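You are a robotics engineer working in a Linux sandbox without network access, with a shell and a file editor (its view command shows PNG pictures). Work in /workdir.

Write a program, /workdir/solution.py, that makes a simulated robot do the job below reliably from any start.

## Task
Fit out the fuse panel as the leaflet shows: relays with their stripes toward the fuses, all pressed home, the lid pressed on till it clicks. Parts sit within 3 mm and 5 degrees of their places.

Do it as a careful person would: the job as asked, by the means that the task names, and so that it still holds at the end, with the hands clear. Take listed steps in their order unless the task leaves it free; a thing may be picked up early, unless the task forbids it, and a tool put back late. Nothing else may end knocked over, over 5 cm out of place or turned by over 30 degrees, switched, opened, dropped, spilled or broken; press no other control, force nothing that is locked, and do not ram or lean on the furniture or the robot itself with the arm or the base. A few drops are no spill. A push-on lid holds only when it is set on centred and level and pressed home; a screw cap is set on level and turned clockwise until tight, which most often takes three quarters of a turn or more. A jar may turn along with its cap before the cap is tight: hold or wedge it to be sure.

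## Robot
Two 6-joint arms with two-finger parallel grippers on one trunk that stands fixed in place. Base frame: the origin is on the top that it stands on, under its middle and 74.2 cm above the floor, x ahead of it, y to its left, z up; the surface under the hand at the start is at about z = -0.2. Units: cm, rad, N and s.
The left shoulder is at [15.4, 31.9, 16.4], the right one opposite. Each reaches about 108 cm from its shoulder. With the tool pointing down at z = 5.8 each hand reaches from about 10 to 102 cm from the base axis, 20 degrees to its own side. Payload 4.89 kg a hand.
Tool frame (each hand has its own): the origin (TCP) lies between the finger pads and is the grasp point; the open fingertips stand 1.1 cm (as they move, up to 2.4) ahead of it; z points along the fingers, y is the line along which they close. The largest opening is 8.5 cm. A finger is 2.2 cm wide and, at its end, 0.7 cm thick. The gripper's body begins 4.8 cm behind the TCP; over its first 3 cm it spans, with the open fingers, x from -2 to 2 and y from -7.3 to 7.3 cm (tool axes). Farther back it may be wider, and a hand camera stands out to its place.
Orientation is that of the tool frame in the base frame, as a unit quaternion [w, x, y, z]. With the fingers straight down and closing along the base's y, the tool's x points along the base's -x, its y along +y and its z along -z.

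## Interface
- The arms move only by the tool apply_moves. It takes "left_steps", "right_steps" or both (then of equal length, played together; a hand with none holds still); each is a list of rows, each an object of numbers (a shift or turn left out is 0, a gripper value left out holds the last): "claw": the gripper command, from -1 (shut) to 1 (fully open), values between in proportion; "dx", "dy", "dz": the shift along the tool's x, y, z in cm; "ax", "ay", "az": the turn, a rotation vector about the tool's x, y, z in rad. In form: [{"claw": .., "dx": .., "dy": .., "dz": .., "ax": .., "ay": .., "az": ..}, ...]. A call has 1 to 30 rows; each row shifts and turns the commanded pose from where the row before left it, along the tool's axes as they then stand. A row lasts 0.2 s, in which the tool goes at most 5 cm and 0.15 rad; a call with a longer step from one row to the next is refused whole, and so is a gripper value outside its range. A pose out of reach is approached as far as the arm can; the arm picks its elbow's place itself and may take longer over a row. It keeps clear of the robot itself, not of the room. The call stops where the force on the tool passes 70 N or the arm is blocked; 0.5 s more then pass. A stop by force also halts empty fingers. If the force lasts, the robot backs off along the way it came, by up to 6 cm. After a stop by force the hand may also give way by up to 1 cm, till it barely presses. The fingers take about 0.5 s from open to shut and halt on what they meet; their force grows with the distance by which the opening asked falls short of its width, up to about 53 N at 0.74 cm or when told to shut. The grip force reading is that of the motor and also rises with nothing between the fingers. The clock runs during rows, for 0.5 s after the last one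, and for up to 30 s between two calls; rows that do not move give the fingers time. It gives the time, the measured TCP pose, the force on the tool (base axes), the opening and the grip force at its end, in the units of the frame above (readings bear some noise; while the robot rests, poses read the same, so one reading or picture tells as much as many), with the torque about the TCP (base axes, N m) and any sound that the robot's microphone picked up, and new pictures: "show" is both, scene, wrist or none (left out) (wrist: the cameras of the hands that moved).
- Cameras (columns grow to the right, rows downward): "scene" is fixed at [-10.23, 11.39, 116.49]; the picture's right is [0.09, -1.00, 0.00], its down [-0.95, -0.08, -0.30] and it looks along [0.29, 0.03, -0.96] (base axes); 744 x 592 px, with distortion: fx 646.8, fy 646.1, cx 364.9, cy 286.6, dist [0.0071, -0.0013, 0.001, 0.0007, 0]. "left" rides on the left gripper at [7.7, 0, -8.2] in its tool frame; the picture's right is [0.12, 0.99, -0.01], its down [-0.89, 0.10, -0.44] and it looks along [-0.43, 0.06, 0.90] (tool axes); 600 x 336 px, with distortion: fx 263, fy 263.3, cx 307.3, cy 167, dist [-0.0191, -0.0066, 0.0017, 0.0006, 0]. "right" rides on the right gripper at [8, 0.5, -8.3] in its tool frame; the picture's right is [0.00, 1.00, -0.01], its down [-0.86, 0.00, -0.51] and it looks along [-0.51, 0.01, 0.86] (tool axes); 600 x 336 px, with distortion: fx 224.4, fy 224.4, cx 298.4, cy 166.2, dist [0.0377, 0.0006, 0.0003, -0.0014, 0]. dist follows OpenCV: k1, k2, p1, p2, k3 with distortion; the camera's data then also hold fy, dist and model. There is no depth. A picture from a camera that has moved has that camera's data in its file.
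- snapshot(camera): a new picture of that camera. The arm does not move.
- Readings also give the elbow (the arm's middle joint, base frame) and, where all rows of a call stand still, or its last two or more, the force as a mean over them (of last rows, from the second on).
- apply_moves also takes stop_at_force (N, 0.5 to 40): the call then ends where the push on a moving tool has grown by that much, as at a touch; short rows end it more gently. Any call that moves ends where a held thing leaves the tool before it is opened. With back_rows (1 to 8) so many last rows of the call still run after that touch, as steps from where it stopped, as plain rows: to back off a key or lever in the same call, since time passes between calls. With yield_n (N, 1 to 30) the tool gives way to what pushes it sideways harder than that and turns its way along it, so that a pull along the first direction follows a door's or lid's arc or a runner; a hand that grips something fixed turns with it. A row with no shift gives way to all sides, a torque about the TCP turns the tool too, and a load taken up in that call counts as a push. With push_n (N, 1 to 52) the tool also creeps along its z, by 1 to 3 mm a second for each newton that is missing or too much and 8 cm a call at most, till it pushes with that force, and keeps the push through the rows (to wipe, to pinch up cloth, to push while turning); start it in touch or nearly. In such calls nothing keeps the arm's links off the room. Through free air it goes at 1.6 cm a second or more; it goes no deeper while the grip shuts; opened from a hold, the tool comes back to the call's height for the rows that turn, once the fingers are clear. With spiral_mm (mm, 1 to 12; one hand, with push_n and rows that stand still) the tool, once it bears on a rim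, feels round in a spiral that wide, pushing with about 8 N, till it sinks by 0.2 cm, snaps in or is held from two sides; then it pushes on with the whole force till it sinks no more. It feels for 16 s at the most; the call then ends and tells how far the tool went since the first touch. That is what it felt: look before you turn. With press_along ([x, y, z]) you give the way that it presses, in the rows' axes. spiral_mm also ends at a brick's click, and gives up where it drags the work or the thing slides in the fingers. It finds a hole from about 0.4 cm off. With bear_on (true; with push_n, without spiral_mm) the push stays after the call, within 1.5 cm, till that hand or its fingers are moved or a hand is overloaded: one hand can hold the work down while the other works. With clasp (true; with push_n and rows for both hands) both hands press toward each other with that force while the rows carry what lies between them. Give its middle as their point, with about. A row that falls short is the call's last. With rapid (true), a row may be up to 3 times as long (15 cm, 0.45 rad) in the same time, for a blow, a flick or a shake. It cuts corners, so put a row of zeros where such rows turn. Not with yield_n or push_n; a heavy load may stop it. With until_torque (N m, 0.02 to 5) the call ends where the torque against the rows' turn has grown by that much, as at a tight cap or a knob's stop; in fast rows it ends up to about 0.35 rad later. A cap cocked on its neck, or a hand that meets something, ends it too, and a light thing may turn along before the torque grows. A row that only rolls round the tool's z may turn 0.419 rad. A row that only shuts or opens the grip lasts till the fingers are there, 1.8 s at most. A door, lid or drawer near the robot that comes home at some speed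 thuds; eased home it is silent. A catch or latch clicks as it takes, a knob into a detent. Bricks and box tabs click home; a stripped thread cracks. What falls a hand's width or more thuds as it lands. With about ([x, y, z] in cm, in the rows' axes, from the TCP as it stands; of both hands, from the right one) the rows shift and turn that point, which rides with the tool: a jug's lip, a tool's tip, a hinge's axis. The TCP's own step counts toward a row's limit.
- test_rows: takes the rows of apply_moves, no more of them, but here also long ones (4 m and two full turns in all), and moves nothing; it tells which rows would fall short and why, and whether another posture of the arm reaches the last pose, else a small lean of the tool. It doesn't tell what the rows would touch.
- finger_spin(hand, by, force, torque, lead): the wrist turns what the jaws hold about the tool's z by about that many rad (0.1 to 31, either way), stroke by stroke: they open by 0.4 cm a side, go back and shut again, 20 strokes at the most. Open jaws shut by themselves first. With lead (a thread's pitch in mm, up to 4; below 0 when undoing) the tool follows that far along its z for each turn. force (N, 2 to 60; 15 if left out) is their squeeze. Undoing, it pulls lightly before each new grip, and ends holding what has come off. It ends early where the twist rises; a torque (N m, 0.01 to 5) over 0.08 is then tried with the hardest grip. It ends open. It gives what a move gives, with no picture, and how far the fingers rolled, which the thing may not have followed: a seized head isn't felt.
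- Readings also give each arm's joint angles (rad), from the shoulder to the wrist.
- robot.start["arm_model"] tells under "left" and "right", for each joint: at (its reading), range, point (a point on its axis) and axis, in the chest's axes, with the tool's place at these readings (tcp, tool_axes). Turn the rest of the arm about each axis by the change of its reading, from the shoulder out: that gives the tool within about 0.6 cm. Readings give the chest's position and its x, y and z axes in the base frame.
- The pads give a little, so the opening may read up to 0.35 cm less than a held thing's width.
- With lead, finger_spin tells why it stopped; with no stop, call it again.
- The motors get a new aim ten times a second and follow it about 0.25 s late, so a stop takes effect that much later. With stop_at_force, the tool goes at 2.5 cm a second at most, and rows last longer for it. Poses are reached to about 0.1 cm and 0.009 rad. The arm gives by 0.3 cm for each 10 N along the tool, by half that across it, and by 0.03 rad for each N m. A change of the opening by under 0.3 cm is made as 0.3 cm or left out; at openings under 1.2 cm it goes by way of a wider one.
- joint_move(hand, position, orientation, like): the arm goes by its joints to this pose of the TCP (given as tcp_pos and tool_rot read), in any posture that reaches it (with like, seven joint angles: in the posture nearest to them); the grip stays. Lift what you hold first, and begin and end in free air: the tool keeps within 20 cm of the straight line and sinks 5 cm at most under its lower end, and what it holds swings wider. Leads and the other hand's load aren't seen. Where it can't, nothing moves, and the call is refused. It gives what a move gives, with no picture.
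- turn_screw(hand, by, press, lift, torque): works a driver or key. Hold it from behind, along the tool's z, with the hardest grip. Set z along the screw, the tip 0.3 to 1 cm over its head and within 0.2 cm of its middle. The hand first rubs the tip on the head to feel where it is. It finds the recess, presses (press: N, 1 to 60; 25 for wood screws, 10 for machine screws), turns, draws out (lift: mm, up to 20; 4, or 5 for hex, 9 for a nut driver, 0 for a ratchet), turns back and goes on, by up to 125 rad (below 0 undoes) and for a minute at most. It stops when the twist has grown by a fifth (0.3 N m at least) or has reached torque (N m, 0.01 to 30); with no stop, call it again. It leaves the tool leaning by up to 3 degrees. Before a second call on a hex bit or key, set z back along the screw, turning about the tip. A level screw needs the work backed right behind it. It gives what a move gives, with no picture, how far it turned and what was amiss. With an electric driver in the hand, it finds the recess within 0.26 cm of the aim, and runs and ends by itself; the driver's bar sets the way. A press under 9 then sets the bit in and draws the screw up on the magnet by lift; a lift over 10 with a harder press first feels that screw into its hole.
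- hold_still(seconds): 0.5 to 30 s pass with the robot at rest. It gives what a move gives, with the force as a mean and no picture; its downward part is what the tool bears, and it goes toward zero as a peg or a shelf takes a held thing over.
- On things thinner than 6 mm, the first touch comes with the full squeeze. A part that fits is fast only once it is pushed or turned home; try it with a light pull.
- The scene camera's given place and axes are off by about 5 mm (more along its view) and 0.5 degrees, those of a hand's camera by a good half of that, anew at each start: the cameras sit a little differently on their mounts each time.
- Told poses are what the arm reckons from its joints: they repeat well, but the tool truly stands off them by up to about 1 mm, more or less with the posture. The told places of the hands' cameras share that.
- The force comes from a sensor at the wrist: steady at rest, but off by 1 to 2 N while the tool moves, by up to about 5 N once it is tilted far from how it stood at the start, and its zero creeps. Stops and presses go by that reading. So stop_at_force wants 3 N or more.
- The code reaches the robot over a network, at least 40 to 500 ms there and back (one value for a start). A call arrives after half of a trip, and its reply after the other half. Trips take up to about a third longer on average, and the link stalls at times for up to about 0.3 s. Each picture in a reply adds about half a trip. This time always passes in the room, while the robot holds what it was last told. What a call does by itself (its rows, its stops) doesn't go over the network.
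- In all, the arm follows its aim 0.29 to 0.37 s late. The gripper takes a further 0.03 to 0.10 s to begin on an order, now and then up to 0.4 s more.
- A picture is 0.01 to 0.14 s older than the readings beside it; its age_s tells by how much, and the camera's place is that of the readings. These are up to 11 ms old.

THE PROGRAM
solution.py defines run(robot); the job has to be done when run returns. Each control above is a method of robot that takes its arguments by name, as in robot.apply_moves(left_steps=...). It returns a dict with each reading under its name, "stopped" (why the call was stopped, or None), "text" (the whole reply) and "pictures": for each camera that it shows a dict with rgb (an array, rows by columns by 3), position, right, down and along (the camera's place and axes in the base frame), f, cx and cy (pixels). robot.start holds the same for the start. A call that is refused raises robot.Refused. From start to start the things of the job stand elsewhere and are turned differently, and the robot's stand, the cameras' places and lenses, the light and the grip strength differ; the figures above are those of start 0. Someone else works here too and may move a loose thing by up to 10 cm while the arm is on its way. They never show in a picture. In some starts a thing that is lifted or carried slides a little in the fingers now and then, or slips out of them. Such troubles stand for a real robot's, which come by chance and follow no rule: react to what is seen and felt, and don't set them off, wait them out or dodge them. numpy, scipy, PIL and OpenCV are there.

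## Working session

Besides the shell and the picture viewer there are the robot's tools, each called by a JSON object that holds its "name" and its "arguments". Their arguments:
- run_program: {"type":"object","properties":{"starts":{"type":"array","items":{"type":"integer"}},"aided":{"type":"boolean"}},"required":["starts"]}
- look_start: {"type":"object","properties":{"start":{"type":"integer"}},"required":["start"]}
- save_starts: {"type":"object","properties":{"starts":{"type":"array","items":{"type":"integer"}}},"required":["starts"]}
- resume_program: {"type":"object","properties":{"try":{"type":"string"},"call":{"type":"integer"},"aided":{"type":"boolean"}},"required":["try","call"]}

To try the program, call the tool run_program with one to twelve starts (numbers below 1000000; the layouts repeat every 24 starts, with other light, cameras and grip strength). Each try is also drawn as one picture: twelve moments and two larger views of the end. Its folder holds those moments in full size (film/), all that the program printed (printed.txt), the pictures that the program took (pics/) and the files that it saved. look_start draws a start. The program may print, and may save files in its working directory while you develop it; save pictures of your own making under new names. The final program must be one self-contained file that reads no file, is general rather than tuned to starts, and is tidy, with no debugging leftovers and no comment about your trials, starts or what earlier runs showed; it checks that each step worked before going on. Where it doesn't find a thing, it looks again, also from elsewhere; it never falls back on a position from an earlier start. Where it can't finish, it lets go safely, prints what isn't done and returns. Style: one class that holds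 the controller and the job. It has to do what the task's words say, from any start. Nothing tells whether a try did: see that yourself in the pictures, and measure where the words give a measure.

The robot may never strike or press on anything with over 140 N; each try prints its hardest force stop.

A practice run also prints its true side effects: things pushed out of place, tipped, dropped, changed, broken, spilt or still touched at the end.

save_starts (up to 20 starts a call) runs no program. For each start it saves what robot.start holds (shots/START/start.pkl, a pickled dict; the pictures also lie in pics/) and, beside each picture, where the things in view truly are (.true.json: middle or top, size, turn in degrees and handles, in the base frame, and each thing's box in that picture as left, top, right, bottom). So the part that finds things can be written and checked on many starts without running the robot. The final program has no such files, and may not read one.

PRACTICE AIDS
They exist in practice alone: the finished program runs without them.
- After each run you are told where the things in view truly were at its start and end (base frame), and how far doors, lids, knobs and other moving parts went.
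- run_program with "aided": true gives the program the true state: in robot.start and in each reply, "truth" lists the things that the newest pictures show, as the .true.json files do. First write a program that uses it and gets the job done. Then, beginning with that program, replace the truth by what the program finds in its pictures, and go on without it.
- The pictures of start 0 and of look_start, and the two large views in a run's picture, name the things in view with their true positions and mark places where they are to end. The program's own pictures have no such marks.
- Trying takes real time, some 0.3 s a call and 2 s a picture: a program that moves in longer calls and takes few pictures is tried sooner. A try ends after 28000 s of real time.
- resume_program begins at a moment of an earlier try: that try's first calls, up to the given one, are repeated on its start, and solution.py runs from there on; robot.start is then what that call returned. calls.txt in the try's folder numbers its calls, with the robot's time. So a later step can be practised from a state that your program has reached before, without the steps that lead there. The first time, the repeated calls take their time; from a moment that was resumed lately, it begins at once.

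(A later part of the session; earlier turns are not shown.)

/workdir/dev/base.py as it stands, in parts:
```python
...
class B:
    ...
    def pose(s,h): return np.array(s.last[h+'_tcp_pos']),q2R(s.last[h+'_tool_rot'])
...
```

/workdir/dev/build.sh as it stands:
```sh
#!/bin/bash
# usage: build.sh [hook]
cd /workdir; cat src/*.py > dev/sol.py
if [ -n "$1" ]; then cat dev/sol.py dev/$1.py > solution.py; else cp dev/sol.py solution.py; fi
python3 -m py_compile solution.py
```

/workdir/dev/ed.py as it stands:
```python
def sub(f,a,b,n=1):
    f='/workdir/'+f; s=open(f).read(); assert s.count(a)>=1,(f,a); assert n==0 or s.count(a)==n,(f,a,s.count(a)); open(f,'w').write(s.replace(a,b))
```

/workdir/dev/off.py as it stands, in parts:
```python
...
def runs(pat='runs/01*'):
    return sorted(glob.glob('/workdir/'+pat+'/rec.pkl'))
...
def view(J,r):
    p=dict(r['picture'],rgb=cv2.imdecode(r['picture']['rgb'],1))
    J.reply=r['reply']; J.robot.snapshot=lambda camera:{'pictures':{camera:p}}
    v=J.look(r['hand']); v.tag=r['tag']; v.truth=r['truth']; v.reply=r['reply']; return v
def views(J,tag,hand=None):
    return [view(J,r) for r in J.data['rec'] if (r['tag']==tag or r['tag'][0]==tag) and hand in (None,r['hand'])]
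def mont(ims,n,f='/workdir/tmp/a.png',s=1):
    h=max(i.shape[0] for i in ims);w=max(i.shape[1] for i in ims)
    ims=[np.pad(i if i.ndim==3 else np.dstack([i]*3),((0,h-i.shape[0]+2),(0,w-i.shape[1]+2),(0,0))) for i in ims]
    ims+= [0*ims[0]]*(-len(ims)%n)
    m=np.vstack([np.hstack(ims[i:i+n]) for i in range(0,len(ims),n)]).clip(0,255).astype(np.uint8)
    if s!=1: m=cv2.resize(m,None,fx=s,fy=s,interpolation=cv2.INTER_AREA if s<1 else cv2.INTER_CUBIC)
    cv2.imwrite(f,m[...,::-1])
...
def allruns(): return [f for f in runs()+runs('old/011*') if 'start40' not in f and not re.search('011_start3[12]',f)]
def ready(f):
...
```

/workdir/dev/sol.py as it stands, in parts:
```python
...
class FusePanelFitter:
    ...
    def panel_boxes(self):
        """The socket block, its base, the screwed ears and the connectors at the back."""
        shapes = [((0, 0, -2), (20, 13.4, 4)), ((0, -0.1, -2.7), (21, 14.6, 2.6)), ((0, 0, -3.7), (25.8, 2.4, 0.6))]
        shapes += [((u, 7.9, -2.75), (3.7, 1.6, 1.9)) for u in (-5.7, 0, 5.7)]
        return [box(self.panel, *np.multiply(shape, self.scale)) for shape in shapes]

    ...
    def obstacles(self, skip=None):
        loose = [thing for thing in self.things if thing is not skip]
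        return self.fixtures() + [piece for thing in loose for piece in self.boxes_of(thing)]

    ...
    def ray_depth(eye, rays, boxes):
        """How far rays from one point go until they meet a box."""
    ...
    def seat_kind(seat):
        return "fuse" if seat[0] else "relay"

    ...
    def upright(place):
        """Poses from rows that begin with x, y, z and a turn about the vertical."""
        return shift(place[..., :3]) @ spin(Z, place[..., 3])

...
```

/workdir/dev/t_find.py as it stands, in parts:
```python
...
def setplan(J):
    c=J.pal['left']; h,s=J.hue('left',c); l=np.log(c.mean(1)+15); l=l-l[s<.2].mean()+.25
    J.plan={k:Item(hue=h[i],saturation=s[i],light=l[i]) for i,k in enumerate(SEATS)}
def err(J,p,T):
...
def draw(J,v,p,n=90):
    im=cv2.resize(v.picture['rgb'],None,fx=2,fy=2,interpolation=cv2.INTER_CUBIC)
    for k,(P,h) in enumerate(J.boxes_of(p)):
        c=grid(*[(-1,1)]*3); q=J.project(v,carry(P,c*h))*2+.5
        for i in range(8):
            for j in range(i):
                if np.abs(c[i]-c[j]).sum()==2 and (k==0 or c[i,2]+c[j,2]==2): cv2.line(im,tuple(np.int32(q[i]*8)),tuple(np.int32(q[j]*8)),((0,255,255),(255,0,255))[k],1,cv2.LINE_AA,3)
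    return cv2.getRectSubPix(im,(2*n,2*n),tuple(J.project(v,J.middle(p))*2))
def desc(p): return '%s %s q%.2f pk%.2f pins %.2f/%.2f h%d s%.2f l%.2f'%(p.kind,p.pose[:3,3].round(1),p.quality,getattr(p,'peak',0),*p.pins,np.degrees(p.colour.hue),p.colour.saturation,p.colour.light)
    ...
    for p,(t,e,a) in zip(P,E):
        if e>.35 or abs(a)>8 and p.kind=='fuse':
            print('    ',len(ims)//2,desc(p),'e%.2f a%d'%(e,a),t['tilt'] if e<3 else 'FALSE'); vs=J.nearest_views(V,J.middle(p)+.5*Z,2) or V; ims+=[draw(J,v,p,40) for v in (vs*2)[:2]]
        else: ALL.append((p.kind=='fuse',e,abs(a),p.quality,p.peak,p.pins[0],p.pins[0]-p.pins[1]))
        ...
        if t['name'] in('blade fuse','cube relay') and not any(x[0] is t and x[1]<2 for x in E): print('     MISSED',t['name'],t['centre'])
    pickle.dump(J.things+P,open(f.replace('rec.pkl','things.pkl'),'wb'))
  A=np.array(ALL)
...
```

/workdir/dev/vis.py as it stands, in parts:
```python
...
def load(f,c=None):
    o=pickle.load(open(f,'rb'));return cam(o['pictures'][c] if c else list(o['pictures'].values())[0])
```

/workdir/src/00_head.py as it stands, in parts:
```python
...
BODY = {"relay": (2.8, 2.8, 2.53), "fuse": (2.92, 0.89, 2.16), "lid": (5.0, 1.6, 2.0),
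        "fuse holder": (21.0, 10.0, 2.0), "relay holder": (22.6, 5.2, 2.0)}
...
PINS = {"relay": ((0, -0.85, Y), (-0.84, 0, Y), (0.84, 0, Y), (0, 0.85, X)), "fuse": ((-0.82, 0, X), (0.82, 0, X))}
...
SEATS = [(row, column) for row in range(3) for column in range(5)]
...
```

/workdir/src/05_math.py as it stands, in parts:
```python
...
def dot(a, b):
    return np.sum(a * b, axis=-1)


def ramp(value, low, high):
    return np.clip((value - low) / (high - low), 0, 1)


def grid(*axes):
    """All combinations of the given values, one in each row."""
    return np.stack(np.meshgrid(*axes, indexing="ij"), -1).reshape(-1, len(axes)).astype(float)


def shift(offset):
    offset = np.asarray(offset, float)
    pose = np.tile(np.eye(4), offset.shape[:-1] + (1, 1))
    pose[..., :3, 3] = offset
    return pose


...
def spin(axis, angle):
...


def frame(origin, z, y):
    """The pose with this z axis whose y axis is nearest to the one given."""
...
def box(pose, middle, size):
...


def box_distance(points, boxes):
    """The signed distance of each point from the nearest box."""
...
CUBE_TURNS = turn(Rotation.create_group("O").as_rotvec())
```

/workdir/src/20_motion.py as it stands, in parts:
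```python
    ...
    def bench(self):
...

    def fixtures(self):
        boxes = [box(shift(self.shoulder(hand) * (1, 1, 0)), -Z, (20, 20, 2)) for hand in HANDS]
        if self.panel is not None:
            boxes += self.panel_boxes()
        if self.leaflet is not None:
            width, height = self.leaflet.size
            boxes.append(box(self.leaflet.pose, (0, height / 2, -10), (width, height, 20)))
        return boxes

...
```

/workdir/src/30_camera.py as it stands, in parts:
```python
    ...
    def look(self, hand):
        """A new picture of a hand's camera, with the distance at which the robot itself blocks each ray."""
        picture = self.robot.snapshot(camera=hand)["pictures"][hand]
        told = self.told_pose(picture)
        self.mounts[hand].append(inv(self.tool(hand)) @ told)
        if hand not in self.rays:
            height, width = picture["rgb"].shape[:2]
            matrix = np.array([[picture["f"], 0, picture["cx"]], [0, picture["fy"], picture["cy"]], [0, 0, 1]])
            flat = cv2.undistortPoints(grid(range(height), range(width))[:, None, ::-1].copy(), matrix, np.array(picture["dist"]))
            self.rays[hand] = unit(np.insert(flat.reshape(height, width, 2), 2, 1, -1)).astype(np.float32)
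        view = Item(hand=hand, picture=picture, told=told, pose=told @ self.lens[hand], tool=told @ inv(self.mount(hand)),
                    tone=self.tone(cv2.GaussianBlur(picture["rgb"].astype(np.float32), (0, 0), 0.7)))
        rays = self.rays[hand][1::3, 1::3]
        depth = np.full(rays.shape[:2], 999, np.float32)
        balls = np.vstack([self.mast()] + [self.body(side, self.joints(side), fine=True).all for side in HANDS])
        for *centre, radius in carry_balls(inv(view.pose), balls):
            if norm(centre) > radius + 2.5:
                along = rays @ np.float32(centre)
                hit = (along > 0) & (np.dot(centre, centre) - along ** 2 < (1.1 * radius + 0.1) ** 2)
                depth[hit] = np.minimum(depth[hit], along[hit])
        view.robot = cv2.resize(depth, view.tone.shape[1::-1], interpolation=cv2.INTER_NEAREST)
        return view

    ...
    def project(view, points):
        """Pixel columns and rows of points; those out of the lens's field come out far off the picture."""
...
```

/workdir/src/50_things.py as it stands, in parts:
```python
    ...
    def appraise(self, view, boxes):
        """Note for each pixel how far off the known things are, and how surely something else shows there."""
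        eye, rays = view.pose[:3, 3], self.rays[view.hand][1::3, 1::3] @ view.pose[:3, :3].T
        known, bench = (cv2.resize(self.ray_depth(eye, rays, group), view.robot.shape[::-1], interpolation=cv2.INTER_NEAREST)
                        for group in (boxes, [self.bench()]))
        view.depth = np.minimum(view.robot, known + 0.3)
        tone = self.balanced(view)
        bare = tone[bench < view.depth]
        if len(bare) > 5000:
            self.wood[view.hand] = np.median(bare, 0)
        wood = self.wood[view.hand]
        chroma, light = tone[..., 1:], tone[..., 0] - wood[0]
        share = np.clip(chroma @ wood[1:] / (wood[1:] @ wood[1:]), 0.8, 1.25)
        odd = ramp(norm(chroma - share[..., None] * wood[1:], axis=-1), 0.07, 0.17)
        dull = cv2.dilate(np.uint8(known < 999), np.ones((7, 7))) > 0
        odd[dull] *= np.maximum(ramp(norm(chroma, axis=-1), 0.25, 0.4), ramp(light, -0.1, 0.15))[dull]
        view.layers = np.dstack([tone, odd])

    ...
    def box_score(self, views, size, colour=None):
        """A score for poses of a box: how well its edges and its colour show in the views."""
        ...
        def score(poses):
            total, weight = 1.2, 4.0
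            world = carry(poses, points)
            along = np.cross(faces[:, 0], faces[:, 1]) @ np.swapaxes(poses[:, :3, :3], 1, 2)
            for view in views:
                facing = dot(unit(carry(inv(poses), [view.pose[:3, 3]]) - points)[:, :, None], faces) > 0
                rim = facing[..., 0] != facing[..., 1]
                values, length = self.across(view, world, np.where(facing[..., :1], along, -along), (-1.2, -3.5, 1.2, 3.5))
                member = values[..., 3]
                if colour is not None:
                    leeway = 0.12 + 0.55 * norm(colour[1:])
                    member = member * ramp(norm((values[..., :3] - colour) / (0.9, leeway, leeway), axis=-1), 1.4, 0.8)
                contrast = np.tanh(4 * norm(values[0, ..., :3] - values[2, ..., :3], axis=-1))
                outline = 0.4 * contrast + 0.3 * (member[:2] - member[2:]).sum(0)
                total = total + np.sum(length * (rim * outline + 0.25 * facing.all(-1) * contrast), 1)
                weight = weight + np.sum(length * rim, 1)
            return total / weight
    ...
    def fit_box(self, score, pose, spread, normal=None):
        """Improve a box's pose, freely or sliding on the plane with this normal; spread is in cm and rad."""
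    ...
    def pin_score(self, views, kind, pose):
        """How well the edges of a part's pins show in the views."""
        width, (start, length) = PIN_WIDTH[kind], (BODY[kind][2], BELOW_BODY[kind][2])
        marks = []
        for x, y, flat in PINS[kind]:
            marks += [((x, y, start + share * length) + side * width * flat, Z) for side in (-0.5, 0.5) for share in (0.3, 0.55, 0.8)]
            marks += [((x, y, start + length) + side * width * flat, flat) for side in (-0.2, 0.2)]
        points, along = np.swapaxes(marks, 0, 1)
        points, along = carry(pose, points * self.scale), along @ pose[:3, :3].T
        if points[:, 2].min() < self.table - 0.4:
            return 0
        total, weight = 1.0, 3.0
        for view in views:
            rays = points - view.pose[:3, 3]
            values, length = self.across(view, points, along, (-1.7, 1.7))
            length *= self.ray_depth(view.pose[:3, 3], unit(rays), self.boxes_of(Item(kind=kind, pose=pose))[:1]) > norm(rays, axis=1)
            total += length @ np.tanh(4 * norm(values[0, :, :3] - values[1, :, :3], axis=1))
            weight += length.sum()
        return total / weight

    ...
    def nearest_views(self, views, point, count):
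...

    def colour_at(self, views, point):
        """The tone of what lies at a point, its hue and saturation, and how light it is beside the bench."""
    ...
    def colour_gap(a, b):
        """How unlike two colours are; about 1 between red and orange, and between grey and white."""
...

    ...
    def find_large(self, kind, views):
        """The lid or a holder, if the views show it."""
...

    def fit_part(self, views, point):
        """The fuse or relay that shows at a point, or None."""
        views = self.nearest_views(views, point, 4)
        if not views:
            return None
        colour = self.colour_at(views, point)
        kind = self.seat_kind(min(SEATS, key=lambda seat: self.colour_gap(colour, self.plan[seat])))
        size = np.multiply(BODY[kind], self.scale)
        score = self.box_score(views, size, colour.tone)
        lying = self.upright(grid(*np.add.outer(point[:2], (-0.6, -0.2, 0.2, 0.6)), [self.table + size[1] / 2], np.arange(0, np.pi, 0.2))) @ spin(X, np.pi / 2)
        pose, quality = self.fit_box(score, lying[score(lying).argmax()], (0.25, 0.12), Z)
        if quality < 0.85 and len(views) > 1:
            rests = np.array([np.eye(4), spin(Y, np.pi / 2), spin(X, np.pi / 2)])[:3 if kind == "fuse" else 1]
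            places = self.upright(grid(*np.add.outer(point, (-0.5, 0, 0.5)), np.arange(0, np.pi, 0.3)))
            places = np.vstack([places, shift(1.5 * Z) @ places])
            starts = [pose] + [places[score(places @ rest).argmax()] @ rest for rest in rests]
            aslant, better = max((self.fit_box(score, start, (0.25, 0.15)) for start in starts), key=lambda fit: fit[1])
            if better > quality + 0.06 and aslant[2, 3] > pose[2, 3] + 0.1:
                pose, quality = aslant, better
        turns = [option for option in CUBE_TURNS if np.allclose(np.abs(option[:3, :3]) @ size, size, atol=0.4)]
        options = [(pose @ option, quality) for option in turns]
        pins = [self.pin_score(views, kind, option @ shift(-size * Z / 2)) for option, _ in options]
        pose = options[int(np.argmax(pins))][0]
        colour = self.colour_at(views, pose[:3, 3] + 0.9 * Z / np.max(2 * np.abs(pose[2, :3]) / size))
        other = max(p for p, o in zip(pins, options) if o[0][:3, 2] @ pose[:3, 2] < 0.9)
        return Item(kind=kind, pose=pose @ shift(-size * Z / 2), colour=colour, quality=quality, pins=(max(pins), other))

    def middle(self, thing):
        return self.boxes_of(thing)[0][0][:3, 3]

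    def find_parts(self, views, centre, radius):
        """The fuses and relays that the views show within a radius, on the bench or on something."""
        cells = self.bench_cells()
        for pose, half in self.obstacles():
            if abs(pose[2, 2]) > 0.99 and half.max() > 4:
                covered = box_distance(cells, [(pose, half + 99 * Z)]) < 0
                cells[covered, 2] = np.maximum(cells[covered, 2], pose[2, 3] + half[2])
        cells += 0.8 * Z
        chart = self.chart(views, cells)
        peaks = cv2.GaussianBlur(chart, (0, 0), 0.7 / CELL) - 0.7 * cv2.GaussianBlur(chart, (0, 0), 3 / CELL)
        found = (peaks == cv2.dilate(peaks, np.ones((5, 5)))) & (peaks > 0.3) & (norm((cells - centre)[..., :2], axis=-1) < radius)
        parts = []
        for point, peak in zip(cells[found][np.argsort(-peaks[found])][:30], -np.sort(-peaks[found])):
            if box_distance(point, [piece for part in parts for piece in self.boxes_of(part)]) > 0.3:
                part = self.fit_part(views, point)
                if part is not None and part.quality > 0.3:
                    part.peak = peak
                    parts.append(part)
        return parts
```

View /workdir/tmp/a.png

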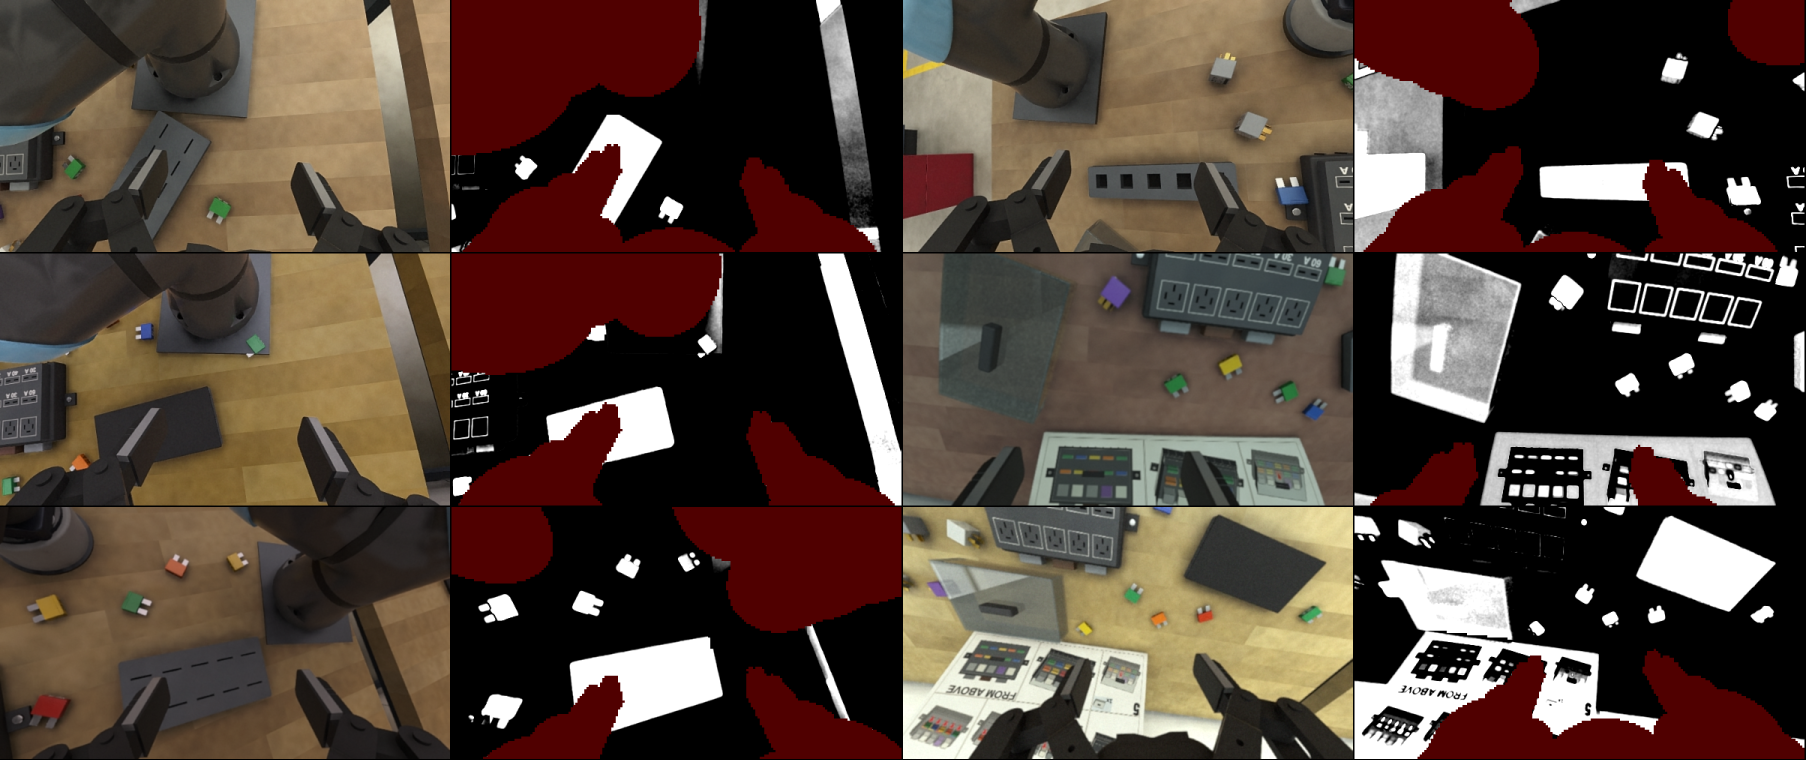

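```bash
cd /workdir; python3 - <<'E'
import sys; sys.path.insert(0,'dev')
from ed import sub
f='src/50_things.py'
sub(f,'(-1.2, -3.5, 1.2, 3.5)','(1.2, 3.5, -1.2, -3.5)')
sub(f,'''                total = total + np.sum(length * (rim * outline + 0.25 * facing.all(-1) * contrast), 1)
                weight = weight + np.sum(length * rim, 1)''','''                crease = facing.all(-1)
                total = total + np.sum(length * (rim * outline + 0.2 * crease * contrast), 1)
                weight = weight + np.sum(length * (rim + 0.1 * crease), 1)''')
sub(f,'total, weight = 1.2, 4.0','total, weight = 2.0, 8.0')
sub(f,'''        known, bench = (cv2.resize(self.ray_depth(eye, rays, group), view.robot.shape[::-1], interpolation=cv2.INTER_NEAREST)
                        for group in (boxes, [self.bench()]))
''','''        known, bench, paper = (cv2.resize(self.ray_depth(eye, rays, group), view.robot.shape[::-1], interpolation=cv2.INTER_NEAREST)
                               for group in (boxes, [self.bench()], [self.leaflet_box(1)]))
''')
sub(f,'np.minimum(view.robot, known + 0.3)','np.min([view.robot, known + 0.3, paper], 0)')
sub('src/20_motion.py','''            width, height = self.leaflet.size
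            boxes.append(box(self.leaflet.pose, (0, height / 2, -10), (width, height, 20)))
''','''            boxes.append(self.leaflet_box(0.3))
''')
sub('src/20_motion.py','''    def fixtures(self):''','''    def leaflet_box(self, margin):
        width, height = self.leaflet.size
        return box(self.leaflet.pose, (0, height / 2, -10), np.add((width, height, 20), 2 * margin))

    def fixtures(self):''')
E
dev/build.sh collect; python3 dev/t_find.py 24 25 32 37 43 46 | head -50
```

```text
012_start24 0.89 0.47 e0.20 a0.5 | 0.92 0.71 e0.18 a0.3 | 0.91 0.73 e0.16 a-0.2 17 12s
     0 fuse [37.1 53.   0.2] q0.86 pk0.83 pins 0.84/0.33 h137 s0.55 l-0.32 e0.54 a1 90
     1 relay [-0.7 -4.6  1.3] q0.38 pk0.70 pins 0.47/0.43 h-103 s0.03 l-0.05 e20.50 a-57 FALSE
     2 relay [1.4 4.1 1.3] q0.35 pk0.69 pins 0.51/0.31 h0 s1.00 l-4.68 e22.12 a-8 FALSE
     3 fuse [37.1 24.1  4. ] q0.88 pk0.42 pins 0.72/0.44 h19 s0.74 l-0.17 e0.11 a-41 4
012_start25 0.91 0.50 e0.09 a-0.4 | 0.91 0.76 | 0.91 0.72 17 13s
     4 relay [-0.   5.3  1.1] q0.32 pk0.66 pins 0.41/0.40 h-9 s0.04 l-0.08 e22.19 a-50 FALSE
     5 relay [ 37.3 -42.7   1.1] q0.40 pk0.38 pins 0.45/0.43 h130 s0.04 l-0.04 e21.95 a-179 FALSE
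012_start32 0.86 0.35 e0.41 a1.0 | 0.93 0.67 e0.06 a-0.1 | 0.92 0.68 e0.11 a-0.8 18 12s
     6 relay [1.1 3.8 0.7] q0.31 pk0.66 pins 0.45/0.41 h-69 s0.02 l-0.22 e50.15 a134 FALSE
     7 relay [-0.8 -2.8  0.7] q0.33 pk0.64 pins 0.36/0.26 h-7 s0.01 l-0.22 e44.15 a-96 FALSE
     8 fuse [22.2 -3.5  0.8] q0.67 pk0.58 pins 0.55/0.22 h23 s0.72 l-0.04 e0.15 a-107 90
     9 relay [ 26.4 -23.5  -0.6] q0.32 pk0.32 pins 0.52/0.40 h-135 s0.12 l-0.31 e11.56 a63 FALSE
012_start37 0.70 0.40 e0.10 a-0.2 | 0.90 0.63 e0.12 a0.3 | 0.74 0.56 e0.14 a-0.4 15 12s
     10 fuse [31.8 20.9  0.4] q0.75 pk0.76 pins 0.64/0.18 h137 s0.66 l-0.21 e0.64 a6 111
013_start43 0.89 0.57 e0.11 a-0.4 | 0.90 0.84 e0.11 a-0.4 | 0.93 0.74 e0.06 a0.0 23 12s
     11 relay [47.6  0.4  0.9] q0.82 pk0.78 pins 0.69/0.65 h-70 s0.56 l-1.95 e0.86 a-89 90
     12 relay [ 2.5 -3.5  0.9] q0.31 pk0.72 pins 0.50/0.33 h12 s0.04 l-0.13 e17.07 a-41 FALSE
     13 relay [0.7 2.9 0.9] q0.33 pk0.71 pins 0.37/0.35 h30 s0.05 l-0.07 e18.92 a-162 FALSE
     14 relay [ 43.9 -25.2   5.8] q0.34 pk0.47 pins 0.33/0.24 h148 s0.04 l0.17 e14.66 a92 FALSE
     15 relay [ 67.  -51.    1.7] q0.32 pk0.43 pins 0.33/0.28 h-140 s0.06 l0.35 e50.51 a-24 FALSE
     16 relay [ 6.9 51.3  0.9] q0.42 pk0.42 pins 0.33/0.33 h-139 s0.14 l-0.08 e54.83 a37 FALSE
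     17 relay [60.1 -7.5  0.8] q0.57 pk0.39 pins 0.44/0.38 h-177 s0.03 l0.06 e12.40 a62 FALSE
     18 relay [55.8  5.3  1.6] q0.57 pk0.31 pins 0.33/0.33 h4 s0.02 l0.85 e9.54 a-99 FALSE
     19 relay [21.2 12.1  0.3] q0.52 pk0.31 pins 0.48/0.42 h-146 s0.08 l-0.07 e16.76 a-74 FALSE
013_start46 0.90 0.44 e0.15 a0.4 | 0.88 0.73 | 0.96 0.74 e0.12 a-0.4 17 12s
     20 relay [ 1.4 -4.6  0.6] q0.32 pk0.70 pins 0.49/0.31 h8 s0.03 l-0.06 e11.77 a-50 FALSE
     21 relay [0.5 4.8 0.6] q0.33 pk0.69 pins 0.47/0.41 h-29 s0.03 l-0.21 e17.99 a66 FALSE
[[  0.03   0.41   0.51   0.6    0.46   0.02]
 [  0.03   0.5    0.54   0.65   0.54   0.07]
 [  0.1    1.57   0.72   0.77   0.73   0.41]
 [  0.15  49.14   0.85   0.8    0.88   0.56]
 [  0.16 169.32   0.89   0.81   0.88   0.64]]
[[0.03 0.   0.65 0.67 0.45 0.15]
 [0.05 0.09 0.72 0.74 0.75 0.37]
 [0.12 0.96 0.82 0.81 0.91 0.67]
 [0.22 3.51 0.87 0.83 0.96 0.81]
 [0.29 5.12 0.9  0.83 0.97 0.86]]
```

View /workdir/tmp/a.png

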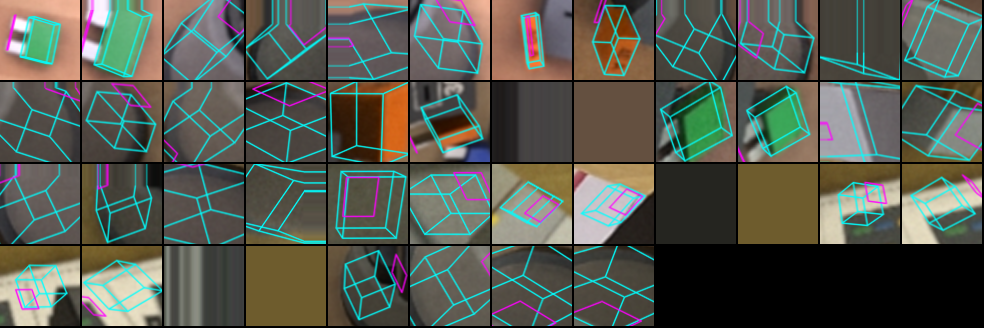

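```bash
cd /workdir; python3 - <<'E'
import sys; sys.path.insert(0,'dev')
from ed import sub
f='src/50_things.py'
sub('src/30_camera.py','''                hit = (along > 0) & (np.dot(centre, centre) - along ** 2 < (1.1 * radius + 0.1) ** 2)
                depth[hit] = np.minimum(depth[hit], along[hit])''','''                miss = np.dot(centre, centre) - along ** 2
                hit = (along > 0) & (miss < (1.1 * radius + 0.1) ** 2)
                depth[hit] = np.minimum(depth[hit], along[hit] - np.sqrt(np.maximum(radius ** 2 - miss[hit], 0)))''')
sub(f,'''        for view in views:
            pixels = self.project(view, patch)''','''        for view in self.nearest_views(views, point, 4) or views:
            pixels = self.project(view, patch)''')
sub(f,'part.quality > 0.3','part.quality > 0.42')
sub('dev/t_find.py','draw(J,v,p,40)','draw(J,v,p,64)')
sub('dev/t_find.py',"e>.35 or abs(a)>8 and","e>.45 or abs(a)>8 and")
E
dev/build.sh collect; export OMP_NUM_THREADS=1; python3 dev/t_find.py | head -90
```

```text
012_start24 0.89 0.47 e0.20 a0.5 | 0.92 0.71 e0.18 a0.3 | 0.91 0.73 e0.16 a-0.2 15 11s
     0 fuse [37.1 53.   0.2] q0.86 pk0.83 pins 0.84/0.33 h137 s0.55 l-0.32 e0.54 a1 90
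     1 fuse [37.1 24.2  4. ] q0.88 pk0.42 pins 0.72/0.45 h19 s0.75 l-0.17 e0.10 a-37 4
012_start25 0.91 0.50 e0.09 a-0.4 | 0.91 0.76 | 0.91 0.72 15 12s
012_start26 0.88 0.44 e0.26 a0.8 | 0.91 0.79 | 0.92 0.79 16 10s
     2 relay [24.4 12.   0.9] q0.64 pk0.30 pins 0.48/0.33 h-145 s0.11 l0.10 e21.56 a-29 FALSE
012_start27 0.83 0.61 e0.11 a-0.7 | 0.90 0.76 | 0.89 0.79 15 11s
     3 fuse [ 7.6 26.6 -0.2] q0.88 pk0.81 pins 0.79/0.43 h49 s0.81 l-0.24 e0.74 a-1 90
012_start28 0.90 0.48 e0.05 a-0.2 | 0.90 0.77 e0.08 a-0.5 | 0.94 0.80 e0.20 a-0.9 16 9s
     4 relay [59.7 -9.7  0.7] q0.66 pk0.36 pins 0.34/0.33 h0 s0.00 l0.44 e16.58 a155 FALSE
012_start32 0.86 0.35 e0.41 a1.0 | 0.93 0.67 e0.06 a-0.1 | 0.92 0.68 e0.11 a-0.8 15 12s
     5 fuse [22.2 -3.5  0.8] q0.67 pk0.58 pins 0.56/0.22 h23 s0.73 l-0.04 e0.14 a-107 90
012_start34 0.92 0.60 e0.14 a-0.7 | 0.93 0.81 | 0.89 0.74 15 11s
012_start36 0.81 0.38 e0.22 a-0.1 | 0.91 0.67 | 0.92 0.71 15 13s
012_start37 0.70 0.40 e0.10 a-0.2 | 0.90 0.63 e0.12 a0.3 | 0.74 0.56 e0.14 a-0.4 15 12s
     6 fuse [31.8 20.9  0.4] q0.75 pk0.76 pins 0.64/0.18 h137 s0.66 l-0.21 e0.64 a6 111
012_start38 0.89 0.41 e0.06 a0.1 | 0.90 0.74 e0.12 a-0.4 | 0.92 0.76 e0.14 a-0.4 15 14s
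012_start39 0.91 0.49 e0.09 a-0.3 | 0.90 0.74 | 0.89 0.76 e0.10 a-0.4 15 10s
013_start31 0.85 0.51 e0.09 a0.5 | 0.92 0.81 | 0.81 0.75 e0.04 a0.3 17 14s
     7 relay [17.4 -6.6  0.8] q0.69 pk0.34 pins 0.57/0.40 h-151 s0.09 l0.16 e11.27 a12 FALSE
     8 relay [21.8  7.6  1.5] q0.68 pk0.31 pins 0.44/0.34 h-155 s0.10 l0.01 e14.91 a-17 FALSE
013_start41 0.89 0.46 e0.40 a0.5 | 0.91 0.74 e0.10 a-0.0 | 0.91 0.74 e0.17 a0.4 17 13s
     9 fuse [19.  39.8  0.1] q0.79 pk0.80 pins 0.69/0.40 h24 s0.73 l0.11 e0.53 a2 90
     10 relay [25.3 -0.3  0.6] q0.62 pk0.32 pins 0.55/0.55 h-146 s0.11 l-0.03 e13.54 a-107 FALSE
     11 relay [27.3  9.9  1. ] q0.66 pk0.31 pins 0.34/0.33 h-145 s0.12 l-0.04 e22.56 a18 FALSE
013_start42 0.69 0.32 e0.14 a0.4 | 0.90 0.70 | 0.90 0.75 15 12s
013_start43 0.89 0.57 e0.11 a-0.4 | 0.90 0.84 e0.11 a-0.4 | 0.93 0.74 e0.05 a0.1 18 11s
     12 relay [47.6  0.4  0.9] q0.82 pk0.78 pins 0.69/0.65 h-144 s0.11 l0.51 e0.86 a-89 90
     13 relay [ 7.2 51.3  0.9] q0.43 pk0.42 pins 0.33/0.33 h-143 s0.14 l-0.10 e54.78 a37 FALSE
     14 relay [60.  -7.3  0.9] q0.57 pk0.39 pins 0.43/0.38 h170 s0.03 l0.07 e12.23 a63 FALSE
     15 relay [55.8  5.3  1.6] q0.57 pk0.31 pins 0.33/0.33 h6 s0.01 l0.87 e9.49 a-101 FALSE
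013_start44 0.91 0.40 e0.34 a0.2 | 0.92 0.71 e0.09 a-0.1 | 0.90 0.59 e0.27 a1.2 16 12s
     16 relay [ 51.6 -16.8   1.3] q0.56 pk0.33 pins 0.50/0.33 h43 s0.01 l0.37 e20.29 a168 FALSE
013_start45 0.90 0.48 e0.26 a0.7 | 0.89 0.68 e0.21 a0.3 | 0.86 0.69 e0.18 a0.4 15 13s
     17 fuse [40.3 30.8  0.2] q0.66 pk0.78 pins 0.57/0.37 h14 s0.68 l0.07 e0.68 a5 90
013_start46 0.90 0.44 e0.15 a0.4 | 0.88 0.73 | 0.96 0.74 e0.12 a-0.4 15 11s
013_start47 0.79 0.38 e0.15 a0.2 | 0.90 0.69 e0.22 a-0.1 | 0.90 0.69 e0.17 a-0.7 15 12s
011_start29 0.93 0.45 e0.30 a0.0 | 0.92 0.77 e0.11 a-0.3 | 0.90 0.72 e0.12 a0.6 15 12s
011_start30 0.84 0.37 e0.12 a0.3 | 0.92 0.72 e0.08 a0.3 | 0.95 0.76 e0.08 a0.2 16 14s
     18 relay [ 38.3 -11.9   0.5] q0.76 pk0.77 pins 0.77/0.55 h-101 s0.54 l0.06 e1.26 a176 90
     19 relay [25.7  0.3 -0.1] q0.53 pk0.32 pins 0.54/0.44 h-147 s0.12 l-0.17 e9.22 a-89 FALSE
011_start33 0.92 0.47 e0.13 a0.2 | 0.93 0.80 e0.09 a-0.2 | 0.91 0.79 e0.08 a0.3 15 9s
011_start35 0.89 0.53 e0.08 a-0.5 | 0.93 0.71 e0.09 a0.2 | 0.94 0.75 e0.18 a0.3 15 10s
[[  0.02   0.01   0.47   0.56   0.46   0.02]
 [  0.04   0.23   0.51   0.65   0.57   0.15]
 [  0.11   1.18   0.7    0.77   0.75   0.39]
 [  0.21   4.35   0.85   0.81   0.88   0.57]
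 [  0.33 170.95   0.89   0.82   0.91   0.64]]
[[0.02 0.   0.59 0.67 0.45 0.14]
 [0.04 0.17 0.68 0.75 0.75 0.41]
 [0.11 0.94 0.82 0.8  0.91 0.67]
 [0.26 3.7  0.88 0.83 0.96 0.81]
 [0.4  6.39 0.92 0.83 0.97 0.88]]
```

View /workdir/tmp/a.png

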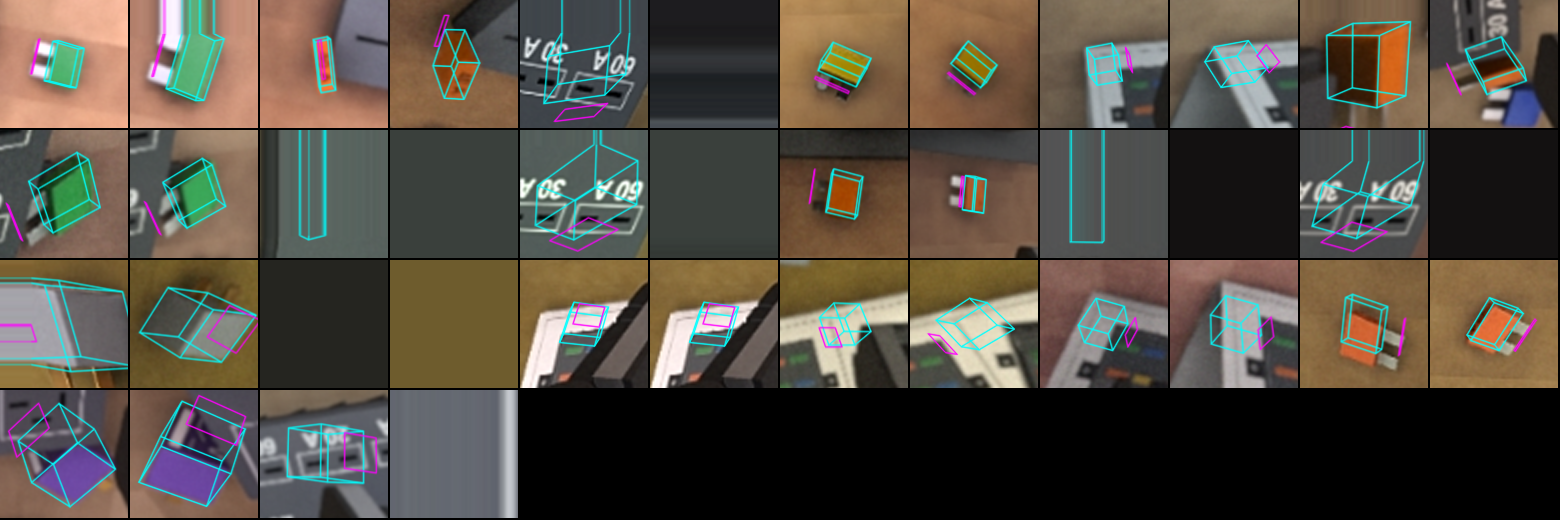

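```bash
cd /workdir; python3 - <<'E'
import sys; sys.path.insert(0,'dev')
from ed import sub
f='src/50_things.py'
sub(f,'''            total += length @ np.tanh(4 * norm(values[0, :, :3] - values[1, :, :3], axis=1))
''','''            brassy = ramp(-values[..., 2].min(0), 0.15, 0.4) if kind == "relay" else 1
            total += length @ (brassy * np.tanh(4 * norm(values[0, :, :3] - values[1, :, :3], axis=1)))
''')
sub(f,'''        lying = self.upright(grid(*np.add.outer(point[:2], (-0.6, -0.2, 0.2, 0.6)), [self.table + size[1] / 2], np.arange(0, np.pi, 0.2))) @ spin(X, np.pi / 2)
''','''        heights = np.unique(np.round([self.table, point[2] - 0.8], 2)) + size[1] / 2
        lying = self.upright(grid(*np.add.outer(point[:2], (-0.6, -0.2, 0.2, 0.6)), heights, np.arange(0, np.pi, 0.2))) @ spin(X, np.pi / 2)
''')
sub(f,'part.quality > 0.42:','part.quality > 0.42 and box_distance(self.middle(part), [*self.panel_boxes(), self.leaflet_box(1)]) > 0:')
E
dev/build.sh collect
cat > dev/t_close.py <<'E'
from t_find import *
ims=[];ALL=[]
for f in allruns():
    if len(sys.argv)>1 and not any('start'+a in f for a in sys.argv[1:]): continue
    J=ready(f); setplan(J); T=J.data['truth']; C=[v for v in views(J,'close') if 'lid' not in v.tag[1]]
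    old=pickle.load(open(f.replace('rec.pkl','things.pkl'),'rb')); J.things=[t for t in old if t.kind not in PINS]
    for v in views(J,'survey')[::5]+views(J,'survey')[-1:]: J.appraise(v,J.obstacles())
    for V in zip(C[::2],C[1::2]):
        for v in V: J.appraise(v,J.obstacles())
        c=np.array(V[0].tag[2]); P=J.find_parts(V,c,8); E=[err(J,p,T) for p in P]; hit=0
        for p,(t,e,a) in zip(P,E):
            main=tuple(t['centre'])==V[0].tag[2] and e<2; hit+=main
            o=min([o for o in old if o.kind==p.kind],key=lambda o:norm(J.middle(o)-J.middle(p)))
            if p.kind=='relay' and abs(a)>6: a=np.degrees(np.arccos(np.clip(o.pose[:3,2]@p.pose[:3,2],-1,1)))
            if e>2 or main and (e>.3 or abs(a)>5 or p.pins[0]-p.pins[1]<.15):
                print(J.name,len(ims)//2,desc(p),'e%.2f a%d'%(e,a),t['tilt'] if e<3 else 'FALSE'); ims+=[draw(J,v,p,72) for v in V]
            elif main: ALL.append((p.kind=='fuse',e,abs(a),p.quality,p.peak,p.pins[0],p.pins[0]-p.pins[1],o.pose[:3,1]@p.pose[:3,1]))
        if hit!=1: print(J.name,'HITS',hit,V[0].tag)
A=np.array(ALL)
for k in (0,1): print(np.percentile(A[A[:,0]==k,1:],(0,5,25,50,95,100),0))
if ims: mont(ims[:96],12)
E
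export OMP_NUM_THREADS=1; python3 dev/t_close.py | head -60
```

```text
012_start24 0 fuse [37.2 24.1  3.9] q0.84 pk0.47 pins 0.59/0.55 h19 s0.71 l-0.14 e0.07 a-34 4
012_start32 1 fuse [22.3 -3.7  0.9] q0.82 pk0.64 pins 0.68/0.12 h24 s0.79 l-0.08 e0.21 a-106 90
012_start36 2 fuse [20.   8.6 -0.7] q0.84 pk0.80 pins 0.22/0.00 h-136 s0.68 l-0.14 e1.14 a177 90
012_start37 3 fuse [31.7 20.6  0.3] q0.86 pk0.78 pins 0.89/0.00 h140 s0.63 l-0.19 e0.43 a4 111
012_start37 4 fuse [ 23.3 -12.5   2.5] q0.76 pk0.77 pins 0.61/0.29 h-144 s0.12 l0.22 e34.40 a-38 FALSE
012_start37 HITS 0 ('close', 'cube relay', (22.6, -13.8, 1.3))
013_start31 HITS 0 ('close', 'blade fuse', (13.3, 28.0, 0.4))
011_start35 5 fuse [42.3 10.7  0.1] q0.87 pk0.80 pins 0.61/0.20 h27 s0.87 l-0.27 e0.45 a0 90
[[ 0.02  0.02  0.55  0.67  0.33  0.26 -1.  ]
 [ 0.03  0.05  0.59  0.75  0.54  0.45 -1.  ]
 [ 0.06  0.39  0.69  0.78  0.65  0.57  0.25]
 [ 0.09  1.06  0.72  0.79  0.72  0.64  1.  ]
 [ 0.17  2.79  0.81  0.82  0.81  0.74  1.  ]
 [ 0.25  3.47  0.9   0.83  0.82  0.79  1.  ]]
[[ 0.01  0.01  0.73  0.65  0.43  0.22 -1.  ]
 [ 0.03  0.08  0.78  0.74  0.88  0.58 -1.  ]
 [ 0.06  0.35  0.81  0.78  0.92  0.73 -1.  ]
 [ 0.07  0.7   0.84  0.8   0.93  0.78  1.  ]
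 [ 0.16  2.3   0.88  0.82  0.94  0.83  1.  ]
 [ 0.19  3.58  0.89  0.82  0.95  0.85  1.  ]]
```

View /workdir/tmp/a.png

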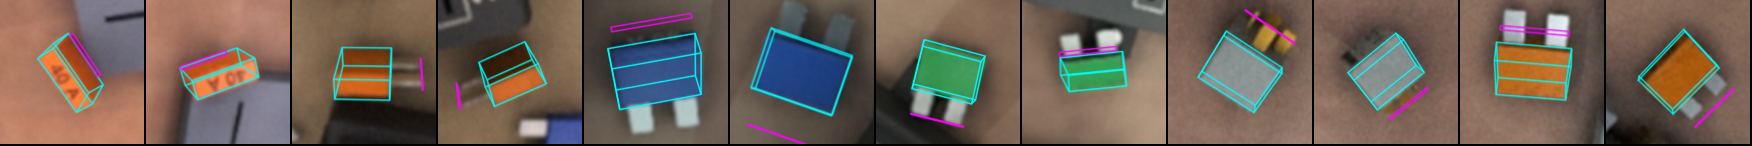

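```bash
cd /workdir; python3 - <<'E'
import sys,re; sys.path.insert(0,'dev')
from ed import sub
f='src/50_things.py'
s=open(f).read()
a=s.index('    def fit_part('); b=s.index('    def middle(')
s=s[:a]+'''    def kind_of(self, colour):
        return self.seat_kind(min(SEATS, key=lambda seat: self.colour_gap(colour, self.plan[seat])))

    def fit_body(self, views, point, size, tone):
        """The pose of a part's body near a point, and how well it fits. Most lie flat; some stand or lean."""
        score = self.box_score(views, size, tone)
        heights = np.unique(np.round([self.table, point[2] - 0.8], 2)) + size[1] / 2
        places = self.upright(grid(*np.add.outer(point[:2], (-0.6, -0.2, 0.2, 0.6)), heights, np.arange(0, np.pi, 0.2)))
        lying = places @ spin(X, np.pi / 2)
        pose, quality = self.fit_box(score, lying[score(lying).argmax()], (0.25, 0.12), Z)
        if quality > 0.8 or len(views) < 2:
            return pose, quality
        places = self.upright(grid(*np.add.outer(point[:2], (-0.5, 0, 0.5)), point[2] + np.arange(-0.5, 2.1, 0.5), np.arange(0, np.pi, 0.3)))
        rests = [np.eye(4), spin(Y, np.pi / 2), spin(X, np.pi / 2)] if np.ptp(size) > 1 else [np.eye(4)]
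        for start in [pose] + [places[score(places @ rest).argmax()] @ rest for rest in rests]:
            raised, merit = self.fit_box(score, start, (0.25, 0.15))
            lowest = raised[2, 3] - np.abs(raised[2, :3]) @ size / 2 - self.table
            propped = box_distance(raised[:3, 3], self.obstacles()) < 2.3 or raised[2, 3] > self.table + size[1] / 2 + 0.45
            if merit - 0.05 > quality and lowest > -0.2 and propped:
                pose, quality = raised, merit - 0.05
        return pose, quality

    def fit_part(self, views, point):
        """The fuse or relay that shows at a point, or None."""
        views = self.nearest_views(views, point, 4)
        if not views:
            return None
        colour = self.colour_at(views, point)
        for _ in range(2):
            kind = self.kind_of(colour)
            size = np.multiply(BODY[kind], self.scale)
            pose, quality = self.fit_body(views, point, size, colour.tone)
            colour = self.colour_at(views, pose[:3, 3] + 0.45 * Z / np.max(np.abs(pose[2, :3]) / size))
            if self.kind_of(colour) == kind:
                options = [pose @ twist @ shift(-size * Z / 2) for twist in CUBE_TURNS
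                           if np.allclose(np.abs(twist[:3, :3]) @ size, size, atol=0.4)]
                pins = [self.pin_score(views, kind, option) for option in options]
                pose = options[int(np.argmax(pins))]
                other = max(p for p, o in zip(pins, options) if o[:3, 2] @ pose[:3, 2] < 0.9)
                return Item(kind=kind, pose=pose, colour=colour, quality=quality, pins=(max(pins), other))
        return None

'''+s[b:]
open(f,'w').write(s)
sub(f,'(0.9, leeway, leeway)','(0.8 + 2 * leeway, leeway, leeway)')
E
dev/build.sh collect; export OMP_NUM_THREADS=1; python3 dev/t_close.py 36 37 35 24 32 43 46 38| head -60 &
python3 - <<'E'
import sys; sys.path.insert(0,'dev')
from t_find import *
ims=[]
for f in runs('old/01*'):
    J=ready(f); T=J.data['truth']; V=[v for v in views(J,'close') if 'lid' in v.tag[1]]
    S=views(J,'survey')
    for v in S: J.appraise(v,J.obstacles())
    p0=J.find_large('lid',S)
    w=dict(J.wood)
    for v in V: J.appraise(v,J.obstacles())
    p=J.find_large('lid',V)
    print(J.name,err(J,p0,T)[1:],p and (p.quality,err(J,p,T)[1:]))
    t=err(J,p0,T)[0]; p0.pose=frame(np.r_[t['centre'][:2],t['foot_top_z'][1]],-Z,spin(Z,np.radians(t['yaw']))[:3,1])
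    ims+=[draw(J,v,p0,150) for v in V]
mont(ims[:12],6,'tmp/b.png')
E
wait
```

```text
010_start24 (np.float64(0.13675923703208573), np.float64(0.578463412652809)) (0.27758013962616734, (np.float64(20.555237001212976), np.float64(-76.18803620347256)))
011_start29 (np.float64(0.07361952775894563), np.float64(-0.321488449626429)) (0.5092058321449998, (np.float64(0.10598000065345), np.float64(0.19345130221383044)))
011_start30 (np.float64(0.11690071217734871), np.float64(0.3071134561698443)) (0.4735368052999749, (np.float64(0.12749714903117149), np.float64(0.7323920051861705)))
011_start31 (np.float64(0.020272872937056464), np.float64(-0.3223045276037908)) (0.6540049489844145, (np.float64(0.046254192271524566), np.float64(-0.8354842853587314)))
011_start32 (np.float64(0.22504041177491643), np.float64(0.11403582683652758)) (0.42010614759733905, (np.float64(0.08256686937183474), np.float64(0.6451248334596471)))
011_start33 (np.float64(0.09589053617679287), np.float64(-0.17522227861243778)) (0.4454198878497663, (np.float64(0.10595026957863173), np.float64(0.630889098118331)))
011_start35 (np.float64(0.08161110032682725), np.float64(-0.4522735880040045)) (0.504891239367639, (np.float64(0.1053047790464015), np.float64(0.5263469557682754)))
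012_start24 0 fuse [37.2 24.1  3.9] q0.79 pk0.47 pins 0.59/0.55 h19 s0.71 l-0.14 e0.08 a-36 4
012_start32 1 fuse [22.2 -3.6  0.9] q0.79 pk0.64 pins 0.70/0.11 h24 s0.79 l-0.09 e0.25 a-106 90
012_start37 2 fuse [31.7 20.6  0.3] q0.81 pk0.78 pins 0.89/0.00 h140 s0.63 l-0.19 e0.43 a5 111
012_start37 3 fuse [14.5 31.7  0.4] q0.78 pk0.77 pins 0.88/0.25 h22 s0.71 l-0.01 e0.04 a5 90
[[ 0.02  0.11  0.6   0.75  0.33  0.26 -1.  ]
 [ 0.03  0.21  0.63  0.77  0.45  0.39 -0.95]
 [ 0.05  0.55  0.69  0.78  0.62  0.5   1.  ]
 [ 0.06  0.85  0.72  0.79  0.69  0.61  1.  ]
 [ 0.1   2.34  0.8   0.82  0.8   0.77  1.  ]
 [ 0.12  2.83  0.84  0.82  0.81  0.78  1.  ]]
[[ 0.06  0.24  0.76  0.73  0.44  0.24 -1.  ]
 [ 0.06  0.27  0.77  0.74  0.83  0.37 -1.  ]
 [ 0.08  0.48  0.8   0.78  0.92  0.69 -1.  ]
 [ 0.1   0.81  0.82  0.8   0.93  0.78  1.  ]
 [ 0.18  2.2   0.86  0.82  0.94  0.83  1.  ]
 [ 0.19  2.38  0.88  0.82  0.95  0.84  1.  ]]
```

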